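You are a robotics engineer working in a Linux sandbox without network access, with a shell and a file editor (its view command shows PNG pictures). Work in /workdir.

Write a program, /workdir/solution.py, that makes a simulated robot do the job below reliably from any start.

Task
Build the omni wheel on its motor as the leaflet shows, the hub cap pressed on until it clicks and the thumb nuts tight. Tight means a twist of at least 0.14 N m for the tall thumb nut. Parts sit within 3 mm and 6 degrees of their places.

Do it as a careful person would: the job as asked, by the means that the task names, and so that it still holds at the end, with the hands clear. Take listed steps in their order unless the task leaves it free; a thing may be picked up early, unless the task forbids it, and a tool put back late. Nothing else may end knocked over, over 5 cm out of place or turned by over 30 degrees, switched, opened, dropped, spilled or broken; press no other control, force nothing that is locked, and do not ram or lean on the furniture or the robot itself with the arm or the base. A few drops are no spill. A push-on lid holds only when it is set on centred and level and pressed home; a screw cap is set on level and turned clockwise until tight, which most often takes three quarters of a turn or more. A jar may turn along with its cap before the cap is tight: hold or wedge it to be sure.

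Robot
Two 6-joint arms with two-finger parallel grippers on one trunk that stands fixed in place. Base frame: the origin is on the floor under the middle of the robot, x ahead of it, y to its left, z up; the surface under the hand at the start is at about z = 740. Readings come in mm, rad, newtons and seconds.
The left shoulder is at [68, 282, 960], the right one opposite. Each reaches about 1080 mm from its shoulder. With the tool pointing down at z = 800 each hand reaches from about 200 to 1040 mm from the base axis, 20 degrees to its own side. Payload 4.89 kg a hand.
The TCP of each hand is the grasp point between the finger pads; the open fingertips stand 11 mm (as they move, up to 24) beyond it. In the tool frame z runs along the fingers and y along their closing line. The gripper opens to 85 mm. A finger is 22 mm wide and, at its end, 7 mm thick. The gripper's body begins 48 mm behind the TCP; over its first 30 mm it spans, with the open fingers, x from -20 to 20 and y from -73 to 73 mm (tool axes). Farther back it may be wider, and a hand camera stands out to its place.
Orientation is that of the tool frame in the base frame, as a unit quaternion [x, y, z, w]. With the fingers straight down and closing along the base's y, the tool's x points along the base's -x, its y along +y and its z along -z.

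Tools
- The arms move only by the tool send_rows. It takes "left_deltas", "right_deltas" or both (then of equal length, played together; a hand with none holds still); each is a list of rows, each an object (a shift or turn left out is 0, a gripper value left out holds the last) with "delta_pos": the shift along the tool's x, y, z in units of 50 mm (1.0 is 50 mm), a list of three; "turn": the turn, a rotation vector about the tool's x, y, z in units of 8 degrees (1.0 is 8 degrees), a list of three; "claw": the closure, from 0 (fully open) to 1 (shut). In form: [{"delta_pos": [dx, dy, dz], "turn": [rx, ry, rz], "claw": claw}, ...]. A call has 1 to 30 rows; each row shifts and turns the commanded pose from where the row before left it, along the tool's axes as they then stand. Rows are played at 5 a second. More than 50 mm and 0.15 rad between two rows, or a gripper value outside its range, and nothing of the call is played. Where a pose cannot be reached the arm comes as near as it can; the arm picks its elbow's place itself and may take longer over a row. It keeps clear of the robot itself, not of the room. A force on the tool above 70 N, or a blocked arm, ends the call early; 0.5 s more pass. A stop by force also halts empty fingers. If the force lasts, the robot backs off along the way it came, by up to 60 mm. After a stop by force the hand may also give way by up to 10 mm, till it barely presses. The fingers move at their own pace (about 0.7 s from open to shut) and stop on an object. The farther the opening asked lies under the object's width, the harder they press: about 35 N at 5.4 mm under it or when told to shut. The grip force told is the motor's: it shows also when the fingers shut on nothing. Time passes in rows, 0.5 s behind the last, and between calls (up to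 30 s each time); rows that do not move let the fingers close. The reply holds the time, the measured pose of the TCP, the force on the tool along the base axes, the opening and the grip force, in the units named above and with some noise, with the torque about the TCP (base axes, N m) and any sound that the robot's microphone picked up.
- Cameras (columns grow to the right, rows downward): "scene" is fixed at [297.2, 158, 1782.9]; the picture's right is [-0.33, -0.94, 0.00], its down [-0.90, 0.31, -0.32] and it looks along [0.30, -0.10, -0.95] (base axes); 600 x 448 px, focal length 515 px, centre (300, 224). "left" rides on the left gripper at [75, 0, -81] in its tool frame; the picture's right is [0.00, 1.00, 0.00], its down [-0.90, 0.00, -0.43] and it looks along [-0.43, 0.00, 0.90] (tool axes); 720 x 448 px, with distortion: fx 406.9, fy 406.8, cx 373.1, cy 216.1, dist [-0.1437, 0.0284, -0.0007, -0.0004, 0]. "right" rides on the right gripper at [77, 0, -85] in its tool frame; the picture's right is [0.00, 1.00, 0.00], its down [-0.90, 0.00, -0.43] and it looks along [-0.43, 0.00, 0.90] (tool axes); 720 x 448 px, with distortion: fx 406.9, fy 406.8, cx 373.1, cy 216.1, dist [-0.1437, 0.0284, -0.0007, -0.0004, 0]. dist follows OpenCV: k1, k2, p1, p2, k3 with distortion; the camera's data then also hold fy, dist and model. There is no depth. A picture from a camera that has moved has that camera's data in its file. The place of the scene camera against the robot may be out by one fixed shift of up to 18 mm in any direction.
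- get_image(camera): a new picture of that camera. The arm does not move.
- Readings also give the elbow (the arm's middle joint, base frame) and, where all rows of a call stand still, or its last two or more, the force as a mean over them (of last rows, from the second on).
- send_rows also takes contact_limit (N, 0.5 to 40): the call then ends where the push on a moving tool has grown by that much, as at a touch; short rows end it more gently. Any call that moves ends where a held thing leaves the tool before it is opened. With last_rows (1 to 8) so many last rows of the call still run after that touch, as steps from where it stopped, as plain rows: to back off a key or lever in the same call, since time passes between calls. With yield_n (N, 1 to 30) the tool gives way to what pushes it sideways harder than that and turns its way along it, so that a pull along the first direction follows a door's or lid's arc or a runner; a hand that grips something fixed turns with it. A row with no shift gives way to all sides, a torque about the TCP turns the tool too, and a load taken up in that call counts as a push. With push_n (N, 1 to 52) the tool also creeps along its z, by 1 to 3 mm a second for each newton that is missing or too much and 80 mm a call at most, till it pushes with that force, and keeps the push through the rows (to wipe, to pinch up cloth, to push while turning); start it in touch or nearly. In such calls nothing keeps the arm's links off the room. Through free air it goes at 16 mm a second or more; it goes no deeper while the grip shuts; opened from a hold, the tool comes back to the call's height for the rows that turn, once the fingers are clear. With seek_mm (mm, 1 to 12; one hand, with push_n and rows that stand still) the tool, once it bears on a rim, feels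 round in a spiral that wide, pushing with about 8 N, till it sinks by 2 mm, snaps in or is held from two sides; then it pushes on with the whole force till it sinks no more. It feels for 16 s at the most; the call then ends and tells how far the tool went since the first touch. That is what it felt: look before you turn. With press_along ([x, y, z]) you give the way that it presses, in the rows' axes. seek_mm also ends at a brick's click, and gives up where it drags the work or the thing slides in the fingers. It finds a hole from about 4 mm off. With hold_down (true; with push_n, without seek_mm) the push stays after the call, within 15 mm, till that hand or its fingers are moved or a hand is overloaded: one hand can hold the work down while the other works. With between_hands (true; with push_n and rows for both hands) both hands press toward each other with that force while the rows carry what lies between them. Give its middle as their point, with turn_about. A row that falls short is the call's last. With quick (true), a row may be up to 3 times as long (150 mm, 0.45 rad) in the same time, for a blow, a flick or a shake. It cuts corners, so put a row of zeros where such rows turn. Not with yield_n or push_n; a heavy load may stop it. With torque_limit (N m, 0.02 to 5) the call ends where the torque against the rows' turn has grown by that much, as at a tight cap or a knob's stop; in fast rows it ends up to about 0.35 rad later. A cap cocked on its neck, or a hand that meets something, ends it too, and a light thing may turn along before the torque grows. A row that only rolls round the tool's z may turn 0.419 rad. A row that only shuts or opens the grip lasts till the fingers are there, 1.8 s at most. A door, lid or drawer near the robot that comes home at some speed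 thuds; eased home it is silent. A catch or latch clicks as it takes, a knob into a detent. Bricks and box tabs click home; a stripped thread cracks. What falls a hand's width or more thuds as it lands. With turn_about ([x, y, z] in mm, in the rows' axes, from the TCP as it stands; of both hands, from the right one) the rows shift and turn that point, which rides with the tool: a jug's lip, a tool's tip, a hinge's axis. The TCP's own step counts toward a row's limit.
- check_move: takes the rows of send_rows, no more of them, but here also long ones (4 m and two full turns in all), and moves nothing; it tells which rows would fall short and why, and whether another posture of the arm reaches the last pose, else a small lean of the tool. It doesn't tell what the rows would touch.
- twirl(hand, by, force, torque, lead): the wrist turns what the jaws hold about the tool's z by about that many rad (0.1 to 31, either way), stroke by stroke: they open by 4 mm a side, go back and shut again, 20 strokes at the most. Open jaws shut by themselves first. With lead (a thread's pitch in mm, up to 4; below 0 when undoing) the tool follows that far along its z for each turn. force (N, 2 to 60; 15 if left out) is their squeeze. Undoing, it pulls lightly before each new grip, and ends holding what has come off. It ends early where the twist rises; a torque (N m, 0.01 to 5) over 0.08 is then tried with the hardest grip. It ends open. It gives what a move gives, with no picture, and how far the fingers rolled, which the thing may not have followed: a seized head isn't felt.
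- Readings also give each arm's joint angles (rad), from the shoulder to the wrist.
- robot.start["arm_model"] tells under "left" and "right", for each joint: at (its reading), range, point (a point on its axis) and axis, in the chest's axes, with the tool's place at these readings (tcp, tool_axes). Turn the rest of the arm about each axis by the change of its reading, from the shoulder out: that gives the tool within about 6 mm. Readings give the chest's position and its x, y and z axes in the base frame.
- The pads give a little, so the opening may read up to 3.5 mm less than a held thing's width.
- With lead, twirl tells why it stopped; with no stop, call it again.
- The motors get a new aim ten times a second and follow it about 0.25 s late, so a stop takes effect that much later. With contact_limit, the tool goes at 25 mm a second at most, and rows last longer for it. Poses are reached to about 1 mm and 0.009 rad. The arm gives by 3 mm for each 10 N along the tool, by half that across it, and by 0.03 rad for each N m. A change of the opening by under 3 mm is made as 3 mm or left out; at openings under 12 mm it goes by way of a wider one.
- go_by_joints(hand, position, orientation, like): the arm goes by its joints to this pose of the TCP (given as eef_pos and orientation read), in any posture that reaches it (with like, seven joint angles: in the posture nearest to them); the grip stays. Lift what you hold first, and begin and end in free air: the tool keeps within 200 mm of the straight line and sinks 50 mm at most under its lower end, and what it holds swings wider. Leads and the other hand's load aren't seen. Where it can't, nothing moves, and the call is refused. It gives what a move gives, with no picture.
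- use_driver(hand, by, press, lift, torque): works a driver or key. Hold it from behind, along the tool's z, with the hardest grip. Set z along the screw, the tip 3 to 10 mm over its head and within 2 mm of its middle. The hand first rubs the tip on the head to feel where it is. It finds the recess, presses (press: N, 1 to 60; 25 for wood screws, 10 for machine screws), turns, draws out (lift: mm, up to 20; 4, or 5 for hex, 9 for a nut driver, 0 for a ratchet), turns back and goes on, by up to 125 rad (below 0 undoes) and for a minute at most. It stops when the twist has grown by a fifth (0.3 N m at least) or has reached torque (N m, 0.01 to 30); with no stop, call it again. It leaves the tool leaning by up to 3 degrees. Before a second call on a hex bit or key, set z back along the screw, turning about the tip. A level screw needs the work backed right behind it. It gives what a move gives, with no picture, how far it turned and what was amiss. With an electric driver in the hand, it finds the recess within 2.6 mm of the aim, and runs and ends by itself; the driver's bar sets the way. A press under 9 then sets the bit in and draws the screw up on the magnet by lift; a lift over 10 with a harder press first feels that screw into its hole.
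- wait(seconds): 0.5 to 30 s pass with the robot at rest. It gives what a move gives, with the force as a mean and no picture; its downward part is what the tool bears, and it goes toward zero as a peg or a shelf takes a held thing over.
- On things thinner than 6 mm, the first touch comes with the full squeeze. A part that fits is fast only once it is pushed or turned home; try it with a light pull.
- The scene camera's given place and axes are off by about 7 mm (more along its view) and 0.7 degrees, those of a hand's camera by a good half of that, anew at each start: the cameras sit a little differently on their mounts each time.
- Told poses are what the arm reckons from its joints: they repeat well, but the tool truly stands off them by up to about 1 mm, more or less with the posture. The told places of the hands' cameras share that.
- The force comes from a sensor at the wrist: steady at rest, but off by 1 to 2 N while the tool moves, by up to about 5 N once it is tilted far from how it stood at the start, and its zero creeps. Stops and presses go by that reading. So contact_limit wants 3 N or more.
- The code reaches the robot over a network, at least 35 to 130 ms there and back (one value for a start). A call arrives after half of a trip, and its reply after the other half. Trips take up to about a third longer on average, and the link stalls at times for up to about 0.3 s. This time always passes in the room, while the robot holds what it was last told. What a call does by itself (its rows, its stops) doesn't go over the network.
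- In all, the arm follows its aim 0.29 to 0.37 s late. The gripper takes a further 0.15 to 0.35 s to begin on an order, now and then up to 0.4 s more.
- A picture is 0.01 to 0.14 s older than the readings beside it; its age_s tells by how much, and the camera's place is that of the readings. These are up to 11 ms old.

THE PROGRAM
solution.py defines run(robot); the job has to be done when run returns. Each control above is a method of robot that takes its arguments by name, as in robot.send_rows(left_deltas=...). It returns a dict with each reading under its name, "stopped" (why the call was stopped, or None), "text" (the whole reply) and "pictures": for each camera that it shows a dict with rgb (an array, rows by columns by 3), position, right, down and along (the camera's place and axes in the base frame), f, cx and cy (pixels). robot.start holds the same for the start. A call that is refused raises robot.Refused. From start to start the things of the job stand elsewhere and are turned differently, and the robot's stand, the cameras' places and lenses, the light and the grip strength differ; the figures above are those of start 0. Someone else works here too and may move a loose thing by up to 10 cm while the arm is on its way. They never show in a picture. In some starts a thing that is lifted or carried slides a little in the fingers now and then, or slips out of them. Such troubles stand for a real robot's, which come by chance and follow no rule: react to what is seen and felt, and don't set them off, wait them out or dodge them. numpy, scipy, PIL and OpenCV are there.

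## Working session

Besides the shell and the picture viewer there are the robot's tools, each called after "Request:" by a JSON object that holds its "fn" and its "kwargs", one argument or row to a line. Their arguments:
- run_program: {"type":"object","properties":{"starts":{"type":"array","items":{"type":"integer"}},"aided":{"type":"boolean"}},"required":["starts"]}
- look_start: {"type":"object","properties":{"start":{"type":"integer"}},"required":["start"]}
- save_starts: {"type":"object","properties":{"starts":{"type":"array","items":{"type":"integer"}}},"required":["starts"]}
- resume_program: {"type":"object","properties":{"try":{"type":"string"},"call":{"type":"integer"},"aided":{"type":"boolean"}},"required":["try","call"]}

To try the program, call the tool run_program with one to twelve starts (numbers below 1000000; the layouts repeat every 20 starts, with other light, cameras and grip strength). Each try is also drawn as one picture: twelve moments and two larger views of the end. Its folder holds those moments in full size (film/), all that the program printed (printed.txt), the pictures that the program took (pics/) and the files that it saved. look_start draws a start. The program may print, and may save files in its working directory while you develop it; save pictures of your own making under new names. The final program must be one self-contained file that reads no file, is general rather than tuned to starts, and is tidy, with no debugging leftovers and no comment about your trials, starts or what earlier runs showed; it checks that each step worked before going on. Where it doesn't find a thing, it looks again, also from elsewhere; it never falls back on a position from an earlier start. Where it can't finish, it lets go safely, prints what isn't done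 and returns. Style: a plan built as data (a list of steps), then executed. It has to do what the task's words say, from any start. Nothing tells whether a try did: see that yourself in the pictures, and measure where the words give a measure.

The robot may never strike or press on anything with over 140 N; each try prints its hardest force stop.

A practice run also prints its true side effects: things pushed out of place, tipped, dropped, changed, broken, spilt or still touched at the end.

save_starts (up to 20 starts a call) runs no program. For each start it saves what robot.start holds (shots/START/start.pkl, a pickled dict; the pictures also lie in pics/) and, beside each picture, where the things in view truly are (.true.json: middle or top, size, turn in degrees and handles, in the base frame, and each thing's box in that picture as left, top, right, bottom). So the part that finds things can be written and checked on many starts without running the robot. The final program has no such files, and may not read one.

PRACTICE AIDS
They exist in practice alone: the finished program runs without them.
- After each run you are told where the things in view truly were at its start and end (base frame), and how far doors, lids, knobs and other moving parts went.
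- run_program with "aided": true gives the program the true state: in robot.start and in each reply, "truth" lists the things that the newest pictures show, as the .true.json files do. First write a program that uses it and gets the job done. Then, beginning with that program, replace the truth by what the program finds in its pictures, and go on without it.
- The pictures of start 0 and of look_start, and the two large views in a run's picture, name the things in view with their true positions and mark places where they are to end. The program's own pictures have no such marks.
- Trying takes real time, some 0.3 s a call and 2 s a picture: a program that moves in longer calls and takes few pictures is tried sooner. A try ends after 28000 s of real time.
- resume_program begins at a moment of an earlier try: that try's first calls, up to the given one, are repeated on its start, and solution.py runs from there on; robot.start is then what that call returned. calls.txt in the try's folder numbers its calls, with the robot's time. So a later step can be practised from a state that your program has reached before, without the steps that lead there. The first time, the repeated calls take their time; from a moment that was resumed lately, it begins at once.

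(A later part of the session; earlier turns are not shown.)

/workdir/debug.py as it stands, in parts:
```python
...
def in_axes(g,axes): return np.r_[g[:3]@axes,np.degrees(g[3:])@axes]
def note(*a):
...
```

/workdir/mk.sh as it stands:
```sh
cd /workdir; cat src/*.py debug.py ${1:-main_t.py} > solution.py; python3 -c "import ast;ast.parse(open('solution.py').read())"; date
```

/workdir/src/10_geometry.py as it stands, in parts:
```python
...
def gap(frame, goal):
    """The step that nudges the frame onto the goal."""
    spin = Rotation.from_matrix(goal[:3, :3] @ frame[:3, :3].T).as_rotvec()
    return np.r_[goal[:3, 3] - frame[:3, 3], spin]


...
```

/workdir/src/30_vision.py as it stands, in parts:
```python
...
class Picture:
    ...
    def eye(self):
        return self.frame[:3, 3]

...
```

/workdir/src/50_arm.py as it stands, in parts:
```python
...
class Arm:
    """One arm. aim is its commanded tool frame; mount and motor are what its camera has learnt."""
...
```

```bash
cd /workdir && cat src/80_steps.py src/90_plan.py; cat debug.py main_drop.py main_t.py main_r1.py mkres.py
```

```text
# ---------------------------------------------------------------- seating a part

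WIGGLES = ((0, 0), (0, 0), (1.2, 0), (-1.2, 0), (0, 0.9), (0, -0.9), (2.4, 0), (-2.4, 0))
TWISTS = (1.3, -1.3)


def review_load(arm, picture):
    """Measures how the part sits in the fingers, where it may have slid."""
    kind, expected, axes = arm.load.kind, picture.tool @ arm.load.held, picture.tool[:3, :3]
    slack = (3, 0.5, 3, 0.5, 10, 0.5) if kind.round else (9, 9, 9, 9, 9, 9)
    guesses = [nudge(expected, np.r_[0, 0, 0, np.radians(swing) * axes[:, 1]]) for swing in (0, -9, 9)]
    guesses += [slide(picture, kind.shape, guess, 10, (Y @ axes.T, Z @ axes.T))[1] for guess in guesses]
    frames = [fit([picture], kind.shape, guess, slack, reaches, axes)
              for guess in guesses for reaches in (WIDE, (3, 2, 2, 2))]
    frame = max(frames, key=lambda frame: agreement([picture], kind.shape, frame)
                - 0.04 * min(angle_between(frame[:3, 2], expected[:3, 2]), 4))
    note("in hand", agreement([picture], kind.shape, frame), in_axes(gap(expected, frame), axes), "width", arm.width)
    if agreement([picture], kind.shape, frame) < 0.5:
        raise Trouble(f"the {kind.name} is not to be seen in the fingers")
    sight = unit(expected[:3, 3] - picture.eye)
    depth = sight @ gap(expected, frame)[:3]
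    if kind is ROLLER and abs(depth) < 2.6:  # a roller's outline tells its distance no better than this
        frame = shift(*-0.8 * depth * sight) @ frame
    arm.load = arm.load._replace(held=inverse(picture.tool) @ frame)


def wheel_shift(cell, arm, picture):
    """How far the picture shows the wheel off its known place; it makes up for the arm's own error there."""
    disc = [disc for disc in DISCS if disc.seat in cell.filled][-1]
    known = arm.motor @ cell.filled[disc.seat]
    shape = cell.screened(arm, disc.shape, known)
    frame = fit([picture], shape, known, (1, 1, 0.1, 0.05, 0.05, 0.5), (4, 3, 2, 2))
    note("wheel", inverse(known) @ frame, agreement([picture], shape, frame))
    return frame @ inverse(known) if agreement([picture], shape, frame) > 0.55 else np.eye(4)


def aligned(place, load, target):
    """The tool frame nearest to place that brings the load to the target."""
    frame = place @ load.held
    step = min((gap(frame, target @ twin) for twin in load.kind.twins), key=lambda step: np.linalg.norm(step[3:]))
    if load.kind.round:
        step[3:] -= frame[:3, 2] * (frame[:3, 2] @ step[3:])
    return nudge(frame, step) @ inverse(load.held)


def sink(arm, goal):
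    """Lowers the load by touch toward the goal's height; gives how far above that it ends."""
    kind = arm.load.kind
    limit, pace = (4, 1) if kind.round else (12, 2)
    end = 2.2 if kind is CAP else -0.8  # the cap is left loose, to be pressed home afterwards
    arm.feel_down(arm.frame[2, 3] - goal[2, 3] - end, limit, pace)
    note("down", gap(goal, arm.frame)[:3], arm.readings[arm.name + "_ft_force"], np.degrees(gap(goal, arm.frame)[5]))
    return arm.frame[2, 3] - goal[2, 3]


def insert(cell, arm, seat, place):
    """Carries the load over its seat, lowers it by touch, and lets go once it is all the way in."""
    kind, hover, posts = seat.kind, seat.entry + 12, cell.posts()
    cell.travel(arm, raised(place, hover))
    for ahead, aside in WIGGLES:
        picture = arm.look()
        review_load(arm, picture)
        error = wheel_shift(cell, arm, picture) if kind.round else np.eye(4)
        goal = aligned(place, arm.load, error @ cell.seat_frame(arm, seat))
        cramped = tool_lean(goal) > 12 and not cell.clear(arm.body(goal, arm.width + 7.5), posts, 0, goal[:3, 3])
        if cramped or tool_lean(goal) > seat.lean + 4:
            raise Trouble(f"the {kind.name} sits askew in the fingers")
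        goal = shift(*polar(ahead, heading(goal[:3, 1]) - 90) + aside * goal[:3, 1]) @ goal
        cell.begun.add(seat)
        if arm.feel(raised(goal, seat.entry + 2), 10, pace=5):
            raise Trouble(f"something is in the way of the {kind.name}")
        arm.settle(raised(goal, seat.entry + 2), 0.45)
        note("settled", gap(raised(goal, seat.entry + 2), arm.frame)[:3] @ goal[:3, :3])
        height = sink(arm, goal)
        for twist in TWISTS:
            if not kind.round and seat.play[1] <= height < 12:  # on its studs, but caught on a roller's end
                twisted = goal @ arm.load.held @ turn(Z, twist) @ inverse(arm.load.held)
                arm.move(raised(twisted, height + 3), pace=4)
                height = sink(arm, goal)
        if height < seat.play[1]:
            arm.release()
            return
        arm.move(raised(arm.aim, hover - height), pace=8)
    raise Trouble(f"the {kind.name} does not go in")


def shows_seated(cell, arm, seat, picture):
    """Whether the picture shows a part in the seat. If so, its frame is noted."""
    expected, (low, high) = cell.seat_frame(arm, seat), seat.play
    shape, picture = cell.screened(arm, seat.kind.shape, expected), picture.tinted(seat.kind.tint)
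    frames = [fit([picture], shape, raised(expected, rise), seat.slack, (4, 3, 2, 2, 2))
              for rise in np.arange(0, low, -3)]
    frame = max(frames, key=lambda frame: agreement([picture], shape, frame))
    seated = (agreement([picture], shape, frame) > 0.6 and apart(frame, expected) < 2.2
              and low - 1 < frame[2, 3] - expected[2, 3] < high + 1
              and angle_between(frame[:3, 2], expected[:3, 2]) < 5)
    note("seated", seat.kind.name, seated, gap(expected, frame)[:3], angle_between(frame[:3, 2], expected[:3, 2]), agreement([picture], shape, frame))
    if seated:
        cell.filled[seat] = inverse(arm.motor) @ frame
    return seated


def inspect(cell, arm, seat):
    """Looks at the seat, from a second side if need be; true if its part is in it."""
    cell.filled.pop(seat, None)
    kind, picture = seat.kind, None
    point = cell.seat_frame(arm, seat)[:3, 3]
    yaw = arm.posture(arm.aim).yaw if kind is ROLLER else arm.azimuth(point)
    distance, slant = 180 + 0.8 * kind.size[0], 40 if kind in (CAP, NUT) else LENS_SLANT
    for _ in range(2):
        picture = cell.view(arm, point, yaw, distance, slant, unlike=picture)
        if shows_seated(cell, arm, seat, picture):
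            return True
    return False


# ---------------------------------------------------------------- the steps

TIGHT = 0.2  # N m


def wheel_arm(cell):
    return cell.arms_for(cell.motor)[0]


def fill(cell, seat):
    """Puts a part into the seat, unless one is found there."""
    if seat in cell.begun and inspect(cell, wheel_arm(cell), seat):
        return
    cell.begun.discard(seat)
    arm, place = fetch(cell, seat)
    insert(cell, arm, seat, place)
    if not inspect(cell, arm, seat):
        cell.leads[seat.kind].insert(0, Lead(cell.seat_frame(arm, seat)[:3, 3], True))
        raise Trouble(f"the {seat.kind.name} does not sit right")


def check_rollers(cell, disc):
    """Looks that all of the disc's pockets are still filled, and fills those that are not."""
    arm = wheel_arm(cell)
    point = cell.seat_frame(arm, disc.seat)[:3, 3] + disc.face * Z
    picture = cell.view(arm, point, arm.azimuth(point), 230, 15)
    for seat in [seat for seat in disc.pockets if not shows_seated(cell, arm, seat, picture)]:
        fill(cell, seat)


def cover(cell, disc, lower):
    """Lays a disc on the rollers of the lower one, once these are all in place."""
    if disc.seat in cell.begun and inspect(cell, wheel_arm(cell), disc.seat):
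        return
    if not any(lead.astray for lead in cell.leads[disc]) or disc.seat in cell.begun:
        check_rollers(cell, lower)
    fill(cell, disc.seat)


def set_cap(cell):
    cell.sounds.clear()
    fill(cell, CAP_SEAT)


def press_cap(cell):
    """Pushes the cap on with the shut fingers, harder each time, until it has clicked."""
    if CAP_SEAT not in cell.filled:
        set_cap(cell)
    arm = wheel_arm(cell)
    top = cell.seat_frame(arm, CAP_SEAT)[:3, 3] + CAP_HALF * Z
    over = pointing_down(top + (fingertip(0) + 5) * Z, arm.azimuth(top))
    cell.travel(arm, raised(over, 10))
    arm.grip(0)
    for force in (25, 33, 40):
        arm.settle(over, 0.7)
        arm.feel_down(29, force, pace=1)
        clicked = re.search("snap|click", " ".join(cell.sounds))
        note("press", force, gap(over, arm.frame)[:3], cell.sounds)
        arm.move(over, pace=8)
        if clicked:
            break
    if not inspect(cell, arm, CAP_SEAT):
        raise Trouble("the hub cap is not on the shaft")
    if not clicked:
        raise Trouble("the hub cap did not click")


def tighten(cell, seat):
    """Spins a nut down its stud from above, with the fingertips clear of the cap, until it takes the twist."""
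    if seat not in cell.filled:
        fill(cell, seat)
    arm = wheel_arm(cell)
    stud = cell.seat_frame(arm, seat)[:3, 3]
    point = np.r_[stud[:2], cell.seat_frame(arm, CAP_SEAT)[2, 3] + CAP_HALF + 2 + fingertip(2 * HEAD_RADIUS)]
    if not come_down(cell, arm, pointing_down(point, arm.azimuth(point) + 40), 31, 32 * Z):
        raise Trouble("the fingers do not come down round the thumb nut")
    for _ in range(6):
        stopped = arm.call("twirl", hand=arm.name, by=31, force=15, torque=TIGHT, lead=1.0)
        note("twirl", stopped, arm.frame[:3, 3] - point, arm.posture(arm.frame).roll, arm.width, arm.readings[arm.name + "_joint angles"][-1])
        arm.aim = arm.frame
        if stopped:
            break
        arm.settle(pointing_down(point, arm.posture(arm.aim).yaw), 0.7)
    arm.follow([raised(arm.aim, 20)], 7)
    if not inspect(cell, arm, seat):
        cell.leads[NUT].insert(0, Lead(stud, True))
        raise Trouble("the thumb nut is not on its stud")
    gap_under = cell.filled[seat][2, 3] - NUT_HALF - cell.filled[BLUE.seat][2, 3] - BLUE.face
    note("gap under", gap_under, cell.sounds)
    if "rose to the torque" not in (stopped or "") or gap_under > 2:
        raise Trouble("the thumb nut is not tight")


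def withdraw(cell):
    for arm in cell.arms.values():
        cell.park(arm)


# ---------------------------------------------------------------- the plan

Step = collections.namedtuple("Step", "title action arguments")

PLAN = [
    Step("find the motor", survey, ()),
    Step("learn the right camera", calibrate, ("right",)),
    Step("learn the left camera", calibrate, ("left",)),
    Step("lay the green disc", fill, (GREEN.seat,)),
    *[Step(f"lay lower roller {n}", fill, (seat,)) for n, seat in enumerate(GREEN.pockets, 1)],
    Step("lay the white disc", cover, (WHITE, GREEN)),
    *[Step(f"lay upper roller {n}", fill, (seat,)) for n, seat in enumerate(WHITE.pockets, 1)],
    Step("lay the blue disc", cover, (BLUE, WHITE)),
    Step("set the hub cap on", set_cap, ()),
    Step("press the hub cap home", press_cap, ()),
    *[step for n, seat in enumerate(NUT_SEATS, 1) for step in (
        Step(f"set thumb nut {n} on", fill, (seat,)),
        Step(f"tighten thumb nut {n}", tighten, (seat,)))],
    *[Step(f"check that thumb nut {n} is still tight", tighten, (seat,)) for n, seat in enumerate(NUT_SEATS[:-1], 1)],
    Step("take the hands away", withdraw, ()),
]
TRIES = 7


def empty_hands(cell):
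    """Puts back what is still held, and keeps a lead to what has fallen."""
    for arm in cell.arms.values():
        load, arm.load = arm.load, None
        arm.spurned, arm.trying = arm.spurned + arm.trying, []
        if load:
            arm.grip(0)
            if abs(arm.width - load.grip.width) < 4 or (load.kind.round and arm.width > 5):
                arm.load = load._replace(grip=load.grip._replace(width=arm.width))
                put_down(cell, arm, load.origin)
                continue
            below = (arm.frame @ load.held)[:3, 3]
            below[2] = roof(below[None], cell.posts(), 10)[0]
            cell.leads[load.kind].insert(0, Lead(below, True))
        if arm.width < OPEN - 10:
            arm.grip(arm.width + 8)


def attempt(cell, step, tries):
    """Tries a step until it works, emptying the hands after each failure; false if it never does."""
    for _ in range(tries):
        try:
            step.action(cell, *step.arguments)
            return True
        except (Trouble, cell.robot.Refused) as trouble:
            print(f"{step.title}: {trouble}")
            note("!! TROUBLE", step.title, trouble)
            if step.action is not empty_hands:
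                attempt(cell, Step("empty the hands", empty_hands, ()), 3)
    return False


def run(robot):
    cell = Cell(robot)
    undone = list(PLAN)
    while undone and attempt(cell, undone[0], TRIES):
        undone.pop(0)
    if undone:
        attempt(cell, PLAN[-1], 2)
        print("Not done: " + "; ".join(step.title for step in undone[:-1] or undone))
    else:
        print("The wheel is built.")


import pickle, time, traceback
np.set_printoptions(precision=2,suppress=True,linewidth=250,legacy='1.25')
DBG={'n':0,'shots':[], 't0':time.time(),'t':0,'truth':None}
def in_axes(g,axes): return np.r_[g[:3]@axes,np.degrees(g[3:])@axes]
def note(*a):
    out=[]
    for v in a:
        if isinstance(v,np.ndarray) and v.shape==(4,4): v=np.r_[v[:3,3],Rotation.from_matrix(v[:3,:3]).as_euler('xyz',degrees=True)]
        elif isinstance(v,(list,tuple)) and len(v) and all(isinstance(x,(float,np.floating)) for x in v): v=np.array(v)
        elif isinstance(v,(float,np.floating)): v=round(float(v),2)
        out.append(str(v).replace('array',''))
    head=f"[c{DBG['n']} p{len(DBG['shots'])-1} t{DBG['t']:.0f}]"
    with open('log.txt','a') as f: print(head,*out,file=f)
    if out and out[0] in ('GAVE UP','ALL DONE'): print(head,*out)
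class Spy:
    def __init__(s,r): s.r=r; s.start=r.start; s.Refused=r.Refused
    def __getattr__(s,name):
        f=getattr(s.r,name)
        def g(**k):
            DBG['n']+=1; rep=f(**k); DBG['t']=rep.get('time',DBG['t'])
            if name=='get_image': DBG['truth']=rep.get('truth')
            else:
                snd=[l for l in rep['text'].split('\n') if not re.match(r'(time|left_|right_|chest|left joints|right joints)',l)]
                if snd: note('   >>',name,' | '.join(snd)[:400].replace('the force on the tool changed by as much as was asked; the commanded pose now lies on the row\'s line, as far along as the tool got','touch'))
            return rep
        return g
_Pinit=Picture.__init__
def _init(self,data,tool=None,width=None,mount=np.eye(4)):
    _Pinit(self,data,tool,width,mount)
    d=dict(data); d['rgb']=cv2.imencode('.png',np.asarray(data['rgb']))[1]; d['truth']=DBG['truth']
    DBG['shots'].append((d,tool,width,mount,DBG['n']))
Picture.__init__=_init
def dump():
    pickle.dump(DBG['shots'],open('shots.pkl','wb'))
    print('real time',round(time.time()-DBG['t0']),'cpu',round(time.process_time()))
def _named():
    N={'ROLLER':ROLLER,'CAP':CAP,'NUT':NUT,'CAP_SEAT':CAP_SEAT}
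    for i,s in enumerate(NUT_SEATS): N[f'N{i}']=s
    for d in DISCS:
        N[d.name]=d; N[d.name+'s']=d.seat
        for i,s in enumerate(d.pockets): N[d.name+str(i)]=s
    return N
def _enc(v):
    for k,o in _named().items():
        if v is o: return '@'+k
    if isinstance(v,Lead): return ('LEAD',v.point,v.astray)
    if isinstance(v,dict): return {_enc(k):_enc(x) for k,x in v.items()}
    if isinstance(v,(list,set)): return type(v)(_enc(x) for x in v)
    return v
def _dec(v):
    if isinstance(v,str) and v[:1]=='@': return _named()[v[1:]]
    if isinstance(v,tuple) and len(v)==3 and isinstance(v[0],str) and v[0]=='LEAD': return Lead(*v[1:])
    if isinstance(v,dict): return {_dec(k):_dec(x) for k,x in v.items()}
    if isinstance(v,(list,set)): return type(v)(_dec(x) for x in v)
    return v
def checkpoint(cell,title):
    st={'arms':{n:{k:v for k,v in a.__dict__.items() if k not in('robot','readings','sounds')} for n,a in cell.arms.items()},
        'readings':{k:v for k,v in cell.arms['left'].readings.items() if k not in('pictures','truth')},'title':title,
        'cell':{k:v for k,v in cell.__dict__.items() if k not in('robot','arms','overview')}}
    DBG.setdefault('ck',{})[DBG['n']]=pickle.dumps(_enc(st)); note('== next:',title)
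    pickle.dump(DBG['ck'],open('ck.pkl','wb'))
def restore(robot,blob,n):
    import base64
    st=_dec(pickle.loads(base64.b64decode(blob)))
    spy=Spy(robot); spy.start=dict(st['readings']); spy.start.update({k:v for k,v in robot.start.items() if k!='pictures'})
    cell=Cell(spy); leads=cell.leads; cell.sounds+=st['cell'].pop('sounds',[]); cell.__dict__.update(st['cell']); leads.update(cell.leads); cell.leads=leads
    cell.__dict__.pop('spurned',0)
    for n_,d in st['arms'].items(): d.pop('sounds',0); cell.arms[n_].__dict__.update(d)
    DBG['n']=n
    return cell,st['title']
def run(robot):
    if 'BLOB' in globals():
        cell,title=restore(robot,BLOB,NCALL); steps=PLAN[[s.title for s in PLAN].index(title):]
    else: cell,steps=Cell(Spy(robot)),PLAN
    try:
        if 'custom' in globals(): steps=custom(cell,steps)
        for step in steps:
            checkpoint(cell,step.title)
            if not attempt(cell,step,globals().get('DTRIES',4)): note('GAVE UP',step.title); attempt(cell,PLAN[-1],2); break
        else: note('ALL DONE')
    except Exception: print(traceback.format_exc())
    dump()
import random
DTRIES=4
DROP={'p':{ROLLER:.5,CAP:1,NUT:1,GREEN:1,WHITE:1,BLUE:1},'armed':False,'cell':None}
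_follow=Arm.follow
def follow(self,goals,pace,rest=0,**options):
    cell=DROP['cell']
    if DROP['armed'] and self.load and len(goals)>2 and apart(goals[-1]@self.load.held,cell.motor)<80:
        DROP['armed']=False
        frames=[self.aim]
        for goal in goals: frames+=self.way(frames[-1],goal,pace)[1:]
        near=[i for i,f in enumerate(frames) if i>1 and apart(f@self.load.held,cell.motor)<self.load.kind.size[0]+105]
        i=random.choice(near); rows=[row_between(a,b) for a,b in zip(frames[:i],frames[1:i+1])]
        rows[-2]['claw']=1-(self.width+9)/OPEN; self.aim=frames[i]; self.parked=False
        note('!! DROP',self.load.kind.name,inverse(cell.motor)@frames[i]@self.load.held)
        return self.send(rows+[{}]*3)
    return _follow(self,goals,pace,rest,**options)
Arm.follow=follow
_attempt=attempt
def attempt(cell,step,tries):
    if step.action is empty_hands or step.action is withdraw: return _attempt(cell,step,tries)
    DROP['cell']=cell
    kind=CAP if step.action is set_cap else step.arguments[0] if step.action is cover else step.arguments[0].kind if step.action is fill else None
    DROP['armed']=kind is not None and random.random()<DROP['p'][kind]
    if step.action is cover and DROP.get('lost'): step=Step(step.title,fill,(step.arguments[0].seat,))
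    ok=_attempt(cell,step,tries)
    if not ok and kind in (ROLLER,CAP,NUT): note('GAVE UP',step.title); DROP['lost']=True; return True
    return ok
def custom(cell,steps):
    random.seed(int(abs(sum(cell.robot.start['left_eef_pos']))*10)+globals().get('SEED',0))
    return [s for s in steps if s.action is not tighten and s.action is not press_cap]
DTRIES=5
DTRIES=3
def custom(cell,steps):
    for a in cell.arms.values(): a.aim=a.frame; a.parked=False
    return steps[:globals().get('NSTEPS',1)]
import sys,glob,pickle,base64,os
run,n,main=sys.argv[1],int(sys.argv[2]),sys.argv[3]
d=[x for x in sorted(glob.glob('/workdir/runs/*')) if os.path.basename(x).startswith(run)][0]
ck=pickle.load(open(d+'/ck.pkl','rb'))
open('/workdir/tmp/main_r.py','w').write('BLOB=%r\nNCALL=%d\n'%(base64.b64encode(ck[n]),n)+open(main).read())
os.system('sh /workdir/mk.sh tmp/main_r.py'); print(os.path.basename(d),n)
```

```bash
cd /workdir && for s in 80 84 85 89 90; do echo "=== $s"; grep -h "DROP\|TROUBLE\|GAVE\|ALL DONE" runs/019_start$s/log.txt | cut -c1-170; done; cat dev.py offl.py seatset.py ed.py
```

```text
=== 80
[c36 p12 t85] !! DROP green disc [ 74.05 141.82  90.91   0.1   -0.01  10.62]
[c37 p12 t87] !! TROUBLE lay the green disc the green disc slipped
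[c67 p16 t148] !! DROP roller [ 53.65  31.07 134.73 112.51  89.8   52.76]
[c68 p16 t151] !! TROUBLE lay lower roller 1 the roller slipped
[c78 p17 t176] !! TROUBLE lay lower roller 1 the fingers did not get hold of the roller
[c90 p19 t202] !! TROUBLE lay lower roller 1 the left arm fell short
[c102 p22 t237] !! TROUBLE lay lower roller 1 the right arm fell short
[c104 p22 t240] GAVE UP lay lower roller 1
[c119 p25 t277] !! TROUBLE lay lower roller 2 the right arm fell short
[c155 p30 t355] !! DROP roller [   0.14   61.82  134.81   79.77   89.81 -100.24]
[c156 p30 t358] !! TROUBLE lay lower roller 2 the roller slipped
[c193 p35 t432] !! DROP roller [-50.47 -64.33 128.25 177.1   89.96  94.21]
[c194 p35 t436] !! TROUBLE lay lower roller 3 the roller slipped
[c227 p40 t514] !! DROP roller [ -54.52  -31.78  131.69  -53.53   89.64 -113.68]
[c228 p40 t518] !! TROUBLE lay lower roller 4 the roller slipped
[c277 p47 t632] !! DROP roller [ -0.   -62.16 131.75  24.31  89.89  24.39]
[c278 p47 t634] !! TROUBLE lay lower roller 5 the roller slipped
[c341 p56 t765] !! DROP white disc [176.75  19.54  84.57   0.07  -0.11  40.09]
[c342 p56 t767] !! TROUBLE lay the white disc the white disc slipped
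[c374 p61 t830] !! DROP roller [  61.7    -0.5   138.3  -107.04   89.77  -17.21]
[c375 p61 t833] !! TROUBLE lay upper roller 1 the roller slipped
[c413 p69 t900] !! DROP roller [ 31.59  53.49 115.42  -0.15  89.77 149.4 ]
[c414 p69 t905] !! TROUBLE lay upper roller 2 the roller slipped
[c543 p91 t1141] !! DROP roller [-44.77 -34.93 141.96  90.72  73.06 112.89]
[c544 p91 t1144] !! TROUBLE lay upper roller 6 the roller slipped
[c577 p96 t1210] !! DROP blue disc [ -0.83  -0.31 131.65   0.04  -0.1    0.34]
[c578 p96 t1213] !! TROUBLE lay the blue disc the blue disc slipped
[c618 p113 t1308] !! TROUBLE lay the blue disc no blue disc to be had
[c649 p128 t1380] !! TROUBLE lay the blue disc no blue disc to be had
[c680 p143 t1453] !! TROUBLE lay the blue disc no blue disc to be had
[c680 p143 t1453] GAVE UP lay the blue disc
=== 84
[c35 p12 t85] !! DROP green disc [  0.49   0.02 131.68   0.04   0.24  -0.11]
[c36 p12 t89] !! TROUBLE lay the green disc the green disc slipped
[c113 p50 t254] !! TROUBLE lay the green disc no green disc to be had
[c192 p91 t428] !! TROUBLE lay the green disc no green disc to be had
[c256 p124 t575] !! TROUBLE lay the green disc no green disc to be had
[c256 p124 t575] GAVE UP lay the green disc
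=== 85
[c35 p12 t87] !! DROP green disc [ -0.29  -0.   131.69   0.     0.05   0.06]
[c36 p12 t90] !! TROUBLE lay the green disc the green disc slipped
[c130 p26 t271] !! DROP roller [ -53.35  -65.97  109.93 -154.35   89.81  156.8 ]
[c131 p26 t275] !! TROUBLE lay lower roller 4 the roller slipped
[c178 p34 t378] !! DROP roller [  18.39 -111.73  109.51 -116.73   89.76 -117.19]
[c179 p34 t380] !! TROUBLE lay lower roller 5 the roller slipped
[c213 p39 t446] !! DROP roller [ 10.16 -86.38 112.33  84.83  89.97  17.42]
[c214 p39 t450] !! TROUBLE lay lower roller 6 the roller slipped
[c259 p46 t536] !! TROUBLE lay the white disc the white disc slipped
[c270 p47 t553] !! DROP white disc [ 68.23  -0.72 131.7    0.06   0.11  -3.7 ]
[c271 p47 t556] !! TROUBLE lay the white disc the white disc slipped
[c341 p60 t686] !! DROP roller [  29.66   62.65  115.48   65.19   89.88 -153.01]
[c342 p60 t691] !! TROUBLE lay upper roller 2 the roller slipped
[c399 p70 t799] !! DROP roller [-54.04  56.4  124.74 -69.46  89.79   6.65]
[c400 p70 t802] !! TROUBLE lay upper roller 4 the roller slipped
[c440 p76 t875] !! DROP roller [-59.51  38.52 128.34  19.02  89.82 133.06]
[c441 p76 t879] !! TROUBLE lay upper roller 5 the roller slipped
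[c474 p82 t947] !! DROP roller [  30.28  -54.45  144.78 -111.95   89.74  -82.53]
[c475 p82 t951] !! TROUBLE lay upper roller 6 the roller slipped
[c589 p111 t1178] !! TROUBLE lay upper roller 6 the roller does not go in
[c652 p135 t1344] !! TROUBLE lay upper roller 6 the roller slipped
[c694 p152 t1453] !! TROUBLE lay upper roller 6 no roller to be had
[c694 p152 t1453] GAVE UP lay upper roller 6
[c703 p153 t1478] !! DROP blue disc [ 73.05 -79.81 131.81  -0.08   0.11   0.13]
[c704 p153 t1480] !! TROUBLE lay the blue disc the blue disc slipped
[c752 p161 t1557] !! TROUBLE lay the blue disc the blue disc slipped
[c755 p161 t1565] !! TROUBLE lay the blue disc the right arm fell short
[c854 p180 t1734] !! TROUBLE lay the blue disc the blue disc does not go in
[c859 p180 t1743] GAVE UP lay the blue disc
=== 89
[c35 p12 t85] !! DROP green disc [ -0.22   0.01 131.04   0.01  -0.07   0.19]
[c36 p12 t88] !! TROUBLE lay the green disc the green disc slipped
[c70 p18 t153] !! DROP roller [ -11.86  -63.72  134.05   16.1    89.77 -124.57]
[c71 p18 t156] !! TROUBLE lay lower roller 1 the roller slipped
[c104 p23 t232] !! DROP roller [ 14.73 -12.37 144.77 -50.12  89.92 -52.77]
[c105 p23 t235] !! TROUBLE lay lower roller 2 the roller slipped
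[c139 p28 t315] !! DROP roller [ -12.66 -103.14  111.71   34.9    89.78  -26.71]
[c140 p28 t318] !! TROUBLE lay lower roller 3 the roller slipped
[c153 p29 t344] !! TROUBLE lay lower roller 3 the fingers did not get hold of the roller
[c204 p37 t437] !! DROP roller [-12.38 -90.35 131.63 168.9   89.49 168.17]
[c205 p37 t440] !! TROUBLE lay lower roller 5 the roller slipped
[c240 p51 t519] !! TROUBLE lay lower roller 5 the fingers did not get hold of the roller
[c313 p65 t667] !! DROP white disc [ 98.57  -1.26 132.22   0.11  -0.28  -3.33]
[c314 p65 t669] !! TROUBLE lay the white disc the white disc slipped
[c375 p74 t780] !! DROP roller [  24.53   61.71  115.39 -179.51   89.93  -37.42]
[c376 p74 t785] !! TROUBLE lay upper roller 2 the roller slipped
[c391 p76 t819] !! TROUBLE lay upper roller 2 the fingers did not get hold of the roller
[c427 p82 t885] !! DROP roller [-30.3   54.22 128.24 -88.32  89.84 -59.1 ]
[c428 p82 t888] !! TROUBLE lay upper roller 3 the roller slipped
[c492 p93 t1007] !! DROP roller [-32.03 -53.2  131.65 169.3   89.74 -41.1 ]
[c493 p93 t1012] !! TROUBLE lay upper roller 5 the roller slipped
[c508 p95 t1046] !! TROUBLE lay upper roller 5 the left arm fell short
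[c510 p95 t1051] !! TROUBLE empty the hands the left arm fell short
[c525 p96 t1081] !! TROUBLE lay upper roller 5 the left arm fell short
[c527 p96 t1087] !! TROUBLE empty the hands the left arm fell short
[c542 p97 t1115] !! TROUBLE lay upper roller 5 the left arm fell short
[c544 p97 t1120] !! TROUBLE empty the hands the left arm fell short
[c549 p97 t1130] GAVE UP lay upper roller 5
[c560 p99 t1148] !! DROP roller [  61.65    4.84  134.74 -111.5    89.92  -68.74]
[c561 p99 t1151] !! TROUBLE lay upper roller 6 the roller slipped
[c594 p105 t1223] !! DROP blue disc [  88.62 -101.82  121.61    0.16   -0.02    1.13]
[c595 p105 t1226] !! TROUBLE lay the blue disc the blue disc slipped
[c668 p116 t1345] !! DROP hub cap [  0.11  -0.88 138.7   -0.02   0.07  30.04]
[c669 p116 t1350] !! TROUBLE set the hub cap on the hub cap slipped
[c712 p123 t1433] !! DROP thumb nut [ 34.88  -0.53 138.05   0.35   0.1  135.24]
[c713 p123 t1439] !! TROUBLE set thumb nut 1 on the thumb nut slipped
[c740 p128 t1500] !! TROUBLE set thumb nut 1 on the thumb nut does not sit right
[c783 p137 t1579] !! TROUBLE set thumb nut 1 on the thumb nut does not sit right
[c821 p146 t1646] !! TROUBLE set thumb nut 1 on the thumb nut does not sit right
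[c821 p146 t1646] GAVE UP set thumb nut 1 on
[c831 p148 t1672] !! DROP thumb nut [ 37.14   0.22 167.86   0.15   0.31  -0.2 ]
[c832 p148 t1674] !! TROUBLE set thumb nut 2 on the thumb nut slipped
[c875 p156 t1753] !! DROP thumb nut [-28.19 -87.04 132.3    0.17  16.    44.04]
[c876 p156 t1758] !! TROUBLE set thumb nut 3 on the thumb nut slipped
[c926 p167 t1875] !! TROUBLE set thumb nut 3 on the thumb nut does not sit right
[c954 p174 t1939] !! TROUBLE set thumb nut 3 on the thumb nut does not sit right
[c983 p180 t2011] ALL DONE
=== 90
[c35 p12 t86] !! DROP green disc [  34.48   66.15  131.99    0.04    0.14 -105.29]
[c36 p12 t90] !! TROUBLE lay the green disc the green disc slipped
[c142 p29 t285] !! DROP roller [-44.82 -97.69 109.87 -16.53  89.93  -6.49]
[c143 p29 t288] !! TROUBLE lay lower roller 5 the roller slipped
[c177 p36 t361] !! DROP roller [ 53.77 -30.75 110.22 -69.62  89.71  -9.1 ]
[c178 p36 t366] !! TROUBLE lay lower roller 6 the roller slipped
[c204 p44 t432] !! TROUBLE lay lower roller 6 something is in the way of the roller
[c222 p47 t468] !! DROP white disc [ 35.32   8.81 132.    -0.13  -0.16   1.72]
[c223 p47 t471] !! TROUBLE lay the white disc the white disc slipped
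[c289 p59 t599] !! DROP roller [-34.    62.48 128.29 -49.79  89.74 -12.25]
[c290 p59 t604] !! TROUBLE lay upper roller 3 the roller slipped
[c322 p65 t669] !! DROP roller [-39.32  96.72 125.16 -98.73  89.81  20.25]
[c323 p65 t672] !! TROUBLE lay upper roller 4 the roller slipped
[c427 p88 t873] !! DROP roller [-71.78   4.72 144.65 -12.5   89.62  16.29]
[c428 p88 t876] !! TROUBLE lay upper roller 6 the roller slipped
[c473 p96 t962] !! DROP blue disc [ 40.7  -55.76 131.72   0.2   -0.09   5.92]
[c474 p96 t965] !! TROUBLE lay the blue disc the blue disc slipped
[c514 p113 t1065] !! TROUBLE lay the blue disc no blue disc to be had
[c547 p129 t1142] !! TROUBLE lay the blue disc no blue disc to be had
[c580 p145 t1219] !! TROUBLE lay the blue disc no blue disc to be had
[c580 p145 t1219] GAVE UP lay the blue disc
import glob,pickle,json,sys,time
for _f in sorted(glob.glob('/workdir/src/*.py')): exec(compile(open(_f).read(),_f,'exec'))
from PIL import Image, ImageDraw
np.set_printoptions(precision=2,suppress=True,linewidth=200)
def sheet(imgs,path,cols=2,scale=1,labels=None):
    ims=[Image.fromarray(np.ascontiguousarray(np.clip(a,0,255).astype(np.uint8))) for a in imgs]
    if scale!=1: ims=[i.resize((int(i.width*scale),int(i.height*scale)),Image.LANCZOS) for i in ims]
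    w=max(i.width for i in ims);h=max(i.height for i in ims)
    out=Image.new('RGB',(w*cols,h*((len(ims)+cols-1)//cols)))
    for k,i in enumerate(ims):
        if labels: ImageDraw.Draw(i).text((3,3),str(labels[k]),fill=(255,0,255))
        out.paste(i,((k%cols)*w,(k//cols)*h))
    out.save(path)
def overlay(pic,items,size=600,pad=15,box=None):
    uv=[];col=[]
    for shape,frame in items:
        P,_,off,st=measure_edges(pic,shape,frame,2.5)
        uv.append(pic.project(P)); col.append((np.abs(off)<1)&(st>2.5))
    uv=np.concatenate(uv); col=np.concatenate(col)
    if box is None:
        if len(uv)==0: return np.zeros((size,size,3),np.uint8)
        lo,hi=uv.min(0)-pad,uv.max(0)+pad; c=(lo+hi)/2; s=size/max(hi-lo)
    else: c=np.array(box[:2],float); s=size/box[2]
    M=np.array([[-s,0,size/2+s*c[0]],[0,-s,size/2+s*c[1]]])
    im=np.clip(cv2.warpAffine(pic.rgb,M,(size,size),flags=cv2.INTER_CUBIC),0,255).astype(np.uint8)
    for q,ok in zip(uv@M[:,:2].T+M[:,2],col):
        cv2.circle(im,(int(q[0]*16),int(q[1]*16)),18,(0,255,255) if ok else (255,0,255),-1,cv2.LINE_AA,4)
    return im
def show(T): return np.r_[T[:3,3],Rotation.from_matrix(T[:3,:3]).as_euler('xyz',degrees=True)]
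def oldpic(s,w=85,mount=np.eye(4)):
    if 'tcp' not in s: return Picture(s)
    T=np.eye(4);T[:3,:3]=s['R'];T[:3,3]=s['tcp']; return Picture(s,T,s.get('width',w),mount)
def truth(s):
    seen={}
    for c in ['scene','left','right']:
        for t in json.load(open(f'/workdir/shots/{s}/pics/000_{c}.true.json'))['things']: seen[(t['name'],tuple(t['centre']))]=t
    return list(seen.values())
def startpics(s):
    d=pickle.load(open(f'/workdir/shots/{s}/start.pkl','rb')); out={}
    for c,p in d['pictures'].items():
        if c=='scene': out[c]=Picture(p)
        else:
            T=np.eye(4);T[:3,:3]=Rotation.from_quat(d[c+'_orientation']).as_matrix();T[:3,3]=d[c+'_eef_pos']; out[c]=Picture(p,T,85)
    return out
def note(*a): print(*[show(v) if isinstance(v,np.ndarray) and v.shape==(4,4) else v for v in a])
class Shots:
    def __init__(s,run):
        import os
        d='/workdir/runs/'+run if os.path.isdir('/workdir/runs/'+run) else [x for x in sorted(glob.glob('/workdir/runs/*')) if os.path.basename(x).startswith(run)][0]
        s.S=pickle.load(open(d+'/shots.pkl','rb'))
    def __len__(s): return len(s.S)
    def __getitem__(s,i):
        d,tool,w,m,n=s.S[i]; d=dict(d); d['rgb']=cv2.imdecode(d['rgb'],1); return Picture(d,tool,w,m)
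exec(open('dev.py').read())
def in_axes(g,axes): return np.r_[g[:3]@axes,np.degrees(g[3:])@axes]
class Fake:
    Refused=KeyError
    def __init__(s,n=0): s.start=pickle.load(open(f'/workdir/shots/{n}/start.pkl','rb'))
def fakecell(xy,stage=0,back=900):
    c=Cell(Fake()); c.motor=upright(*xy,TABLE); c.back=back
    for a in c.arms.values(): a.motor=c.motor
    seq=[GREEN.seat,*GREEN.pockets,WHITE.seat,*WHITE.pockets,BLUE.seat,CAP_SEAT,*NUT_SEATS]
    for s in seq[:stage]:
        f=c.seat_frame(c.arms['left'],s)
        if s in NUT_SEATS: f=raised(f,-5.5)
        c.filled[s]=inverse(c.motor)@f; c.begun.add(s)
    return c,seq[stage] if stage<len(seq) else None
def tryroute(c,seat,frame,nb=()):
    for arm in c.arms_for(frame):
        r=direct_route(c,arm,seat,Sighting(frame,list(nb)))
        if r: return arm,r
    return None,None
exec(open('offl.py').read())
import re,os,copy
_src=open('debug.py').read()
exec(_src[_src.index('def _named'):_src.index('def checkpoint')])
def state(run,n):
    ck=pickle.load(open(f'runs/{run}/ck.pkl','rb')); k=max(x for x in ck if x<n)
    st=_dec(pickle.loads(ck[k])); c=Cell(Fake()); c.__dict__.update({k:v for k,v in st['cell'].items() if k!='leads'})
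    for n_,d in st['arms'].items(): c.arms[n_].__dict__.update(d)
    return c,st['title']
def log(run): return open(f'runs/{run}/log.txt' if os.path.exists(f'runs/{run}/log.txt') else f'runs/{run}/printed.txt')
def things(S,p):
    t=S.S[p][0]['truth']; return t['things'] if isinstance(t,dict) else t
def cases(runs,word='roller'):
    for run in runs:
        S=Shots(run); done=set()
        for l in log(run):
            m=re.match(r'\[c(\d+) p(\d+) t\d+\] seated (.*?) (True|False)',l)
            if m and word in m[3] and int(m[2]) not in done:
                p=int(m[2]); done.add(p); c,title=state(run,int(m[1])); pic=S[p]
                arm=min(c.arms.values(),key=lambda a:np.abs(a.mount-S.S[p][3]).sum())
                step=[s for s in PLAN if s.title==title][0]
                yield run,p,c,arm,step,pic,m[3],l.strip()
RUNS14=['014_start%d'%s for s in (40,42,44,45,54,58)]
def sub(path,a,b,count=1):
    import glob
    path=glob.glob('/workdir/src/'+path+'*')[0] if '.' not in path else path
    s=open(path).read()
    assert a in s,(path,a)
    open(path,'w').write(s.replace(a,b,count))
```

```bash
cd /workdir && sed -n '/c67 p16/,/c155 p30/p' runs/019_start80/log.txt | cut -c1-330; echo; echo ======; sed -n '/c492 p93/,/c549 p97/p' runs/019_start89/log.txt | cut -c1-400
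```

```text
[c67 p16 t148] !! DROP roller [ 53.65  31.07 134.73 112.51  89.8   52.76]
[c68 p16 t151] !! TROUBLE lay lower roller 1 the roller slipped
[c73 p17 t163] examine roller [659.39  70.81 813.06] True [(([686.7,  75.3, 752. ]), 0.97), (([634.4, -59.6, 835. ]), 0.73)]
[c73 p17 t163] route 23.95 grasp [699.17  71.61 774.57 179.16 -30.   165.04] place [ 659.02   70.74  825.53 -179.99   -0.07 -149.99] lean 30.01 0.07
[c76 p17 t173]    >> send_rows stopped in row 9 (left hand): touch
[c76 p17 t173] at grasp [ -9.47   2.74 -17.13] [-0.6  0.1  1.3] back [23.96 -7.16 43.3 ]
[c76 p17 t173] gripped 45.3 0.1 [-0.6  0.1  1.3]
[c78 p17 t176] !! TROUBLE lay lower roller 1 the fingers did not get hold of the roller
[c83 p18 t183] examine roller [686.69  75.34 752.02] True [(([686.3,  75.4, 752.4]), 0.95)]
[c85 p19 t190] relay to [363. 130. 740.] [3, 2, 1, 2, 3, 3, 3, 2, 1, 2, 3, 3, 3, 2, 1, 2, 3, 3, 3, 2, 1, 2, 3, 3]
[c85 p19 t190] route 40.97 grasp [700.61  71.01 773.7  179.1  -35.   164.6 ] place [364.97 128.87 783.74 180.    -5.   150.  ] lean 35.01 5.0
[c88 p19 t199]    >> send_rows stopped in row 8 (left hand): touch
[c88 p19 t199] at grasp [-12.13   3.64 -18.  ] [-0.5  0.4  0.6] back [27.43 -8.37 40.95]
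[c88 p19 t199] gripped 45.3 0.1 [-0.5  0.4  0.6]
[c90 p19 t202]    >> send_rows left hand out of reach, approached as far as the arm can: row 7 (row 7: joint 3 at its end (1 is at the shoulder); short by 7.0 mm and 0.0 rad)
[c90 p19 t202] !! TROUBLE lay lower roller 1 the left arm fell short
[c96 p20 t216] examine roller [686.33  75.38 752.37] True [(([684.5,  76.9, 749.4]), 0.71)]
[c98 p21 t224] two views [684.96  75.41 752.57   1.47  89.47  75.34] 73.86 [0.7  0.92] [0.81 0.8 ]
[c100 p22 t230] relay to [437. -10. 740.] [1, 2, 2, 1, 0, 1, 1, 2, 2, 1, 0, 1, 1, 2, 2, 1, 0, 1, 1, 2, 2, 1, 0, 1]
[c100 p22 t230] route 27.6 grasp [699.25  71.07 773.9  179.35 -35.   164.23] place [ 438.97   -8.87  783.74 -180.     -5.   -150.  ] lean 35.0 5.0
[c102 p22 t237]    >> send_rows right hand out of reach, approached as far as the arm can: row 22 (row 22: joint 3 at its end (1 is at the shoulder); short by 9.0 mm and 0.0 rad)
[c102 p22 t237] !! TROUBLE lay lower roller 1 the right arm fell short
[c104 p22 t240] GAVE UP lay lower roller 1
[c104 p22 t240] == next: lay lower roller 2
[c107 p23 t247] examine roller [684.96  75.41 752.57] True [(([684.3,  77.2, 749.2]), 0.69)]
[c109 p24 t255] two views [ 685.23   75.66  752.95 -178.94   88.83   74.94] -106.12 [0.6 0.9] [0.74 0.75]
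[c111 p25 t260] relay to [437. -11. 740.] [3, 4, 3, 2, 2, 2, 3, 4, 3, 2, 2, 2, 3, 4, 3, 2, 2, 2, 3, 4, 3, 2, 2, 2]
[c111 p25 t260] route 42.48 grasp [699.45  71.1  774.28 178.57 -34.99 164.7 ] place [ 438.97   -9.87  783.74  180.     -5.   -150.  ] lean 35.02 5.0
[c113 p25 t267]    >> send_rows right hand out of reach, approached as far as the arm can: row 22 (row 22: joint 3 at its end (1 is at the shoulder); short by 5.0 mm and 0.0 rad)
[c117 p25 t273] at grasp [-0.6  -0.12  0.18] [ 0.5 -1.4  0.6] back [27.32 -8.77 40.95]
[c118 p25 t275] gripped 38.0 41.1 [-0.2 -1.7  2. ]
[c119 p25 t277]    >> send_rows right hand out of reach, approached as far as the arm can: row 7 (row 7: joint 3 at its end (1 is at the shoulder); short by 7.0 mm and 0.0 rad)
[c119 p25 t277] !! TROUBLE lay lower roller 2 the right arm fell short
[c123 p25 t282]    >> send_rows stopped in row 3 (right hand): touch
[c128 p26 t290] examine roller [712.54  66.89 752.95] True [(([567.4, 166.4, 820.7]), 0.86), (([686.3,  83.8, 753.3]), 0.83)]
[c130 p27 t296] two views [ 687.08   84.19  752.27 -172.11   87.67 -167.76] 4.35 [0.86 0.92] [0.89 0.87]
[c132 p28 t302] relay to [437. -10. 740.] [3, 4, 3, 2, 3, 2, 3, 4, 3, 2, 3, 2, 3, 4, 3, 2, 3, 2, 3, 4, 3, 2, 3, 2]
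[c132 p28 t302] route 22.21 grasp [ 691.25   84.51  770.88  180.    -17.31 -175.65] place [ 439.96  -11.71  776.57 -180.    -15.    150.  ] lean 17.31 15.0
[c137 p28 t314] at grasp [ 0.19 -0.4   0.18] [ 0.9 -0.6  0.6] back [14.83  1.13 47.74]
[c138 p28 t315] gripped 25.5 40.7 [ 1.1 -0.6  1. ]
[c141 p28 t325]    >> send_rows stopped in row 17 (right hand): touch
[c147 p29 t338] examine roller [437.06 -10.03 757.98] True [(([ 566.6, -119.2,  757.3]), 0.94), (([437. ,  -8.7, 751.6]), 0.99)]
[c149 p30 t342] two views [436.98  -8.3  752.37  -3.37  89.3  146.62] 149.99 [1.   0.94] [0.97 0.97]
[c149 p30 t342] route 3.98 grasp [ 437.26   -8.46  778.41 -179.3     0.     59.99] place [ 605.32  101.73  825.56 -179.95    0.04   90.01] lean 0.7 0.07
[c153 p30 t351] at grasp [-0.59 -0.03 -0.09] [ 0.  -0.1  0.9] back [ 0.  0. 32.]
[c154 p30 t354] gripped 38.0 40.4 [ 0.2 -0.1  1. ]
[c155 p30 t355] !! DROP roller [   0.14   61.82  134.81   79.77   89.81 -100.24]

======
[c492 p93 t1007] !! DROP roller [-32.03 -53.2  131.65 169.3   89.74 -41.1 ]
[c493 p93 t1012] !! TROUBLE lay upper roller 5 the roller slipped
[c498 p94 t1021] examine roller [573.35 -12.94 840.33] True []
[c500 p95 t1030] examine roller [766. 220. 740.] False [(([759.4, 221.2, 752.9]), 0.99)]
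[c500 p95 t1030] route 2.26 grasp [ 759.43  221.22  778.98 -179.99    0.    172.16] place [ 573.51  -12.61  852.97 -179.87   -0.09 -120.7 ] lean 0.01 0.16
[c505 p95 t1038] at grasp [ 0.23 -0.03  0.38] [-0.2 -0.7 -0.2] back [ 0.  0. 32.]
[c506 p95 t1041] gripped 38.1 35.2 [-0.4 -1.1 -0.1]
[c508 p95 t1046] !! TROUBLE lay upper roller 5 the left arm fell short
[c510 p95 t1051] !! TROUBLE empty the hands the left arm fell short
[c513 p95 t1058]    >> send_rows stopped in row 15 (left hand): touch
[c518 p96 t1064] examine roller [759.44 221.29 752.94] True [(([761.7, 220.8, 752.4]), 0.99)]
[c518 p96 t1064] route 2.36 grasp [ 761.77  221.04  778.42 -179.52    0.    172.78] place [573.51 -12.61 852.97 179.87   0.09  59.3 ] lean 0.48 0.16
[c522 p96 t1072] at grasp [-0.43  0.09 -0.38] [ 0.3 -0.9  0.3] back [ 0.  0. 32.]
[c523 p96 t1074] gripped 38.1 35.9 [ 0.4 -1.3  0.1]
[c525 p96 t1081] !! TROUBLE lay upper roller 5 the left arm fell short
[c527 p96 t1087] !! TROUBLE empty the hands the left arm fell short
[c530 p96 t1093]    >> send_rows stopped in row 14 (left hand): touch
[c535 p97 t1100] examine roller [761.74 220.74 752.38] True [(([761.8, 221. , 752.1]), 0.99)]
[c535 p97 t1100] route 17.25 grasp [ 761.79  221.13  778.16 -179.65    0.    173.04] place [ 573.51  -12.61  852.97 -179.87   -0.09 -120.7 ] lean 0.35 0.16
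[c539 p97 t1108] at grasp [ 0.19  0.59 -0.34] [-0.2 -0.7  0.6] back [ 0.  0. 32.]
[c540 p97 t1110] gripped 38.1 35.9 [-0.3 -0.7  0.8]
[c542 p97 t1115] !! TROUBLE lay upper roller 5 the left arm fell short
[c544 p97 t1120] !! TROUBLE empty the hands the left arm fell short
[c547 p97 t1126]    >> send_rows stopped in row 15 (left hand): touch
[c549 p97 t1130] GAVE UP lay upper roller 5
```

```bash
cd /workdir && ls runs/019_start89 | head; sed -n '490,530p' runs/019_start89/calls.txt | cut -c1-420
```

```text
calls.txt
ck.pkl
film
film.png
log.txt
pics
printed.txt
shots.pkl
solution.py
490 1003.0 s send_rows
491 1005.1 s send_rows
492 1006.9 s send_rows
493 1011.8 s send_rows
494 1013.3 s send_rows
495 1014.5 s send_rows
496 1019.1 s send_rows
497 1021.0 s send_rows
498 1021.0 s get_image
499 1029.8 s send_rows
500 1029.9 s get_image
501 1031.8 s send_rows
502 1033.9 s send_rows
503 1035.9 s send_rows
504 1037.0 s send_rows
505 1038.5 s send_rows
506 1041.0 s send_rows
507 1042.7 s send_rows
508 1046.5 s send_rows
509 1047.4 s send_rows
510 1051.1 s send_rows
511 1052.0 s send_rows
512 1054.0 s send_rows
513 1057.6 s send_rows
514 1058.9 s send_rows
515 1060.2 s send_rows
516 1062.6 s send_rows
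517 1064.1 s send_rows
518 1064.1 s get_image
519 1066.4 s send_rows
520 1068.7 s send_rows
521 1070.6 s send_rows
522 1072.2 s send_rows
523 1074.1 s send_rows
524 1075.8 s send_rows
525 1080.8 s send_rows
526 1081.8 s send_rows
527 1086.8 s send_rows
528 1087.7 s send_rows
529 1089.6 s send_rows
530 1093.0 s send_rows
```

```bash
cd /workdir && grep "== next" runs/019_start89/log.txt | grep -n "upper roller 5"; cat > main_r2.py <<'EOF'
DTRIES=2
_move=Arm.move
def move(self,*goals,pace=48.0):
    start=self.aim; f0=self.frame
    try: _move(self,*goals,pace=pace)
    finally: note('move',self.name,len(goals),'start err',in_axes(gap(start,f0),np.eye(3)),'goal',goals[-1],'miss',in_axes(gap(goals[-1],self.frame),np.eye(3)),self.readings[self.name+'_joint angles'])
Arm.move=move
def custom(cell,steps):
    for a in cell.arms.values(): a.aim=a.frame; a.parked=False
    return steps[:globals().get('NSTEPS',1)]
EOF
```

```text
16:[c483 p92 t986] == next: lay upper roller 5
```

```bash
cd /workdir && python3 mkres.py 019_start89 483 main_r2.py
```

```text
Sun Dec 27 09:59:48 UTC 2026
019_start89 483
```

Request:
{"fn": "resume_program", "kwargs": {
  "try": "019_start89",
  "call": 498
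}}

```text
start 89: the program ran to its end; ended at 1099 s after 37 calls; force stops 0; side effects: none; picture: runs/020_start89/film.png
truly, at the start (base frame, mm): wheel disc middle [745.0, 302.0, 753.0], turned -83.0 degrees; wheel disc middle [768.0, 38.0, 758.0], turned -96.0 degrees; wheel disc middle [761.0, -136.0, 750.0], turned -88.0 degrees; wheel roller middle [491.0, 303.0, 758.0], turned 99.0 degrees; wheel roller middle [500.0, 246.0, 758.0], turned 99.0 degrees; wheel roller middle [509.0, 190.0, 758.0], turned 99.0 degrees; wheel roller middle [574.0, 316.0, 758.0], turned 99.0 degrees; wheel roller middle [583.0, 260.0, 758.0], turned 99.0 degrees; wheel roller middle [592.0, 203.0, 758.0], turned 99.0 degrees; wheel roller middle [557.0, -76.0, 758.0], turned 86.0 degrees; wheel roller middle [553.0, -133.0, 758.0], turned 86.0 degrees; wheel roller middle [548.0, -190.0, 758.0], turned 86.0 degrees; wheel roller middle [640.0, -82.0, 758.0], turned 86.0 degrees; wheel roller middle [636.0, -139.0, 758.0], turned 86.0 degrees; wheel roller middle [632.0, -196.0, 758.0], turned 86.0 degrees; hub cap middle [705.0, -244.0, 747.0], turned -129.0 degrees
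truly, at the end (base frame, mm): wheel disc middle [605.0, 40.0, 799.0], turned -90.0 degrees; wheel disc middle [605.0, 40.0, 821.0], turned -91.0 degrees; wheel disc middle [761.0, -136.0, 750.0], turned -88.0 degrees; wheel roller middle [575.0, 95.0, 827.0], turned 119.0 degrees; wheel roller middle [762.0, 222.0, 753.0], turned -8.0 degrees; wheel roller middle [658.0, 8.0, 800.0], turned 150.0 degrees; wheel roller middle [572.0, -12.0, 832.0], turned 144.0 degrees; wheel roller middle [637.0, 94.0, 827.0], turned 59.0 degrees; wheel roller middle [667.0, 39.0, 827.0], turned 179.0 degrees; wheel roller middle [659.0, 71.0, 800.0], turned -150.0 degrees; wheel roller middle [544.0, 41.0, 827.0], turned 179.0 degrees; wheel roller middle [550.0, 9.0, 800.0], turned 30.0 degrees; wheel roller middle [604.0, -22.0, 800.0], turned -90.0 degrees; wheel roller middle [605.0, 102.0, 800.0], turned 90.0 degrees; wheel roller middle [551.0, 72.0, 800.0], turned -31.0 degrees; hub cap middle [705.0, -244.0, 747.0], turned -129.0 degrees
lay upper roller 5: the left arm fell short
empty the hands: the left arm fell short
lay upper roller 5: the left arm fell short
empty the hands: the left arm fell short
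[c519 p2 t1095] GAVE UP lay upper roller 5
real time 1676 cpu 3
```

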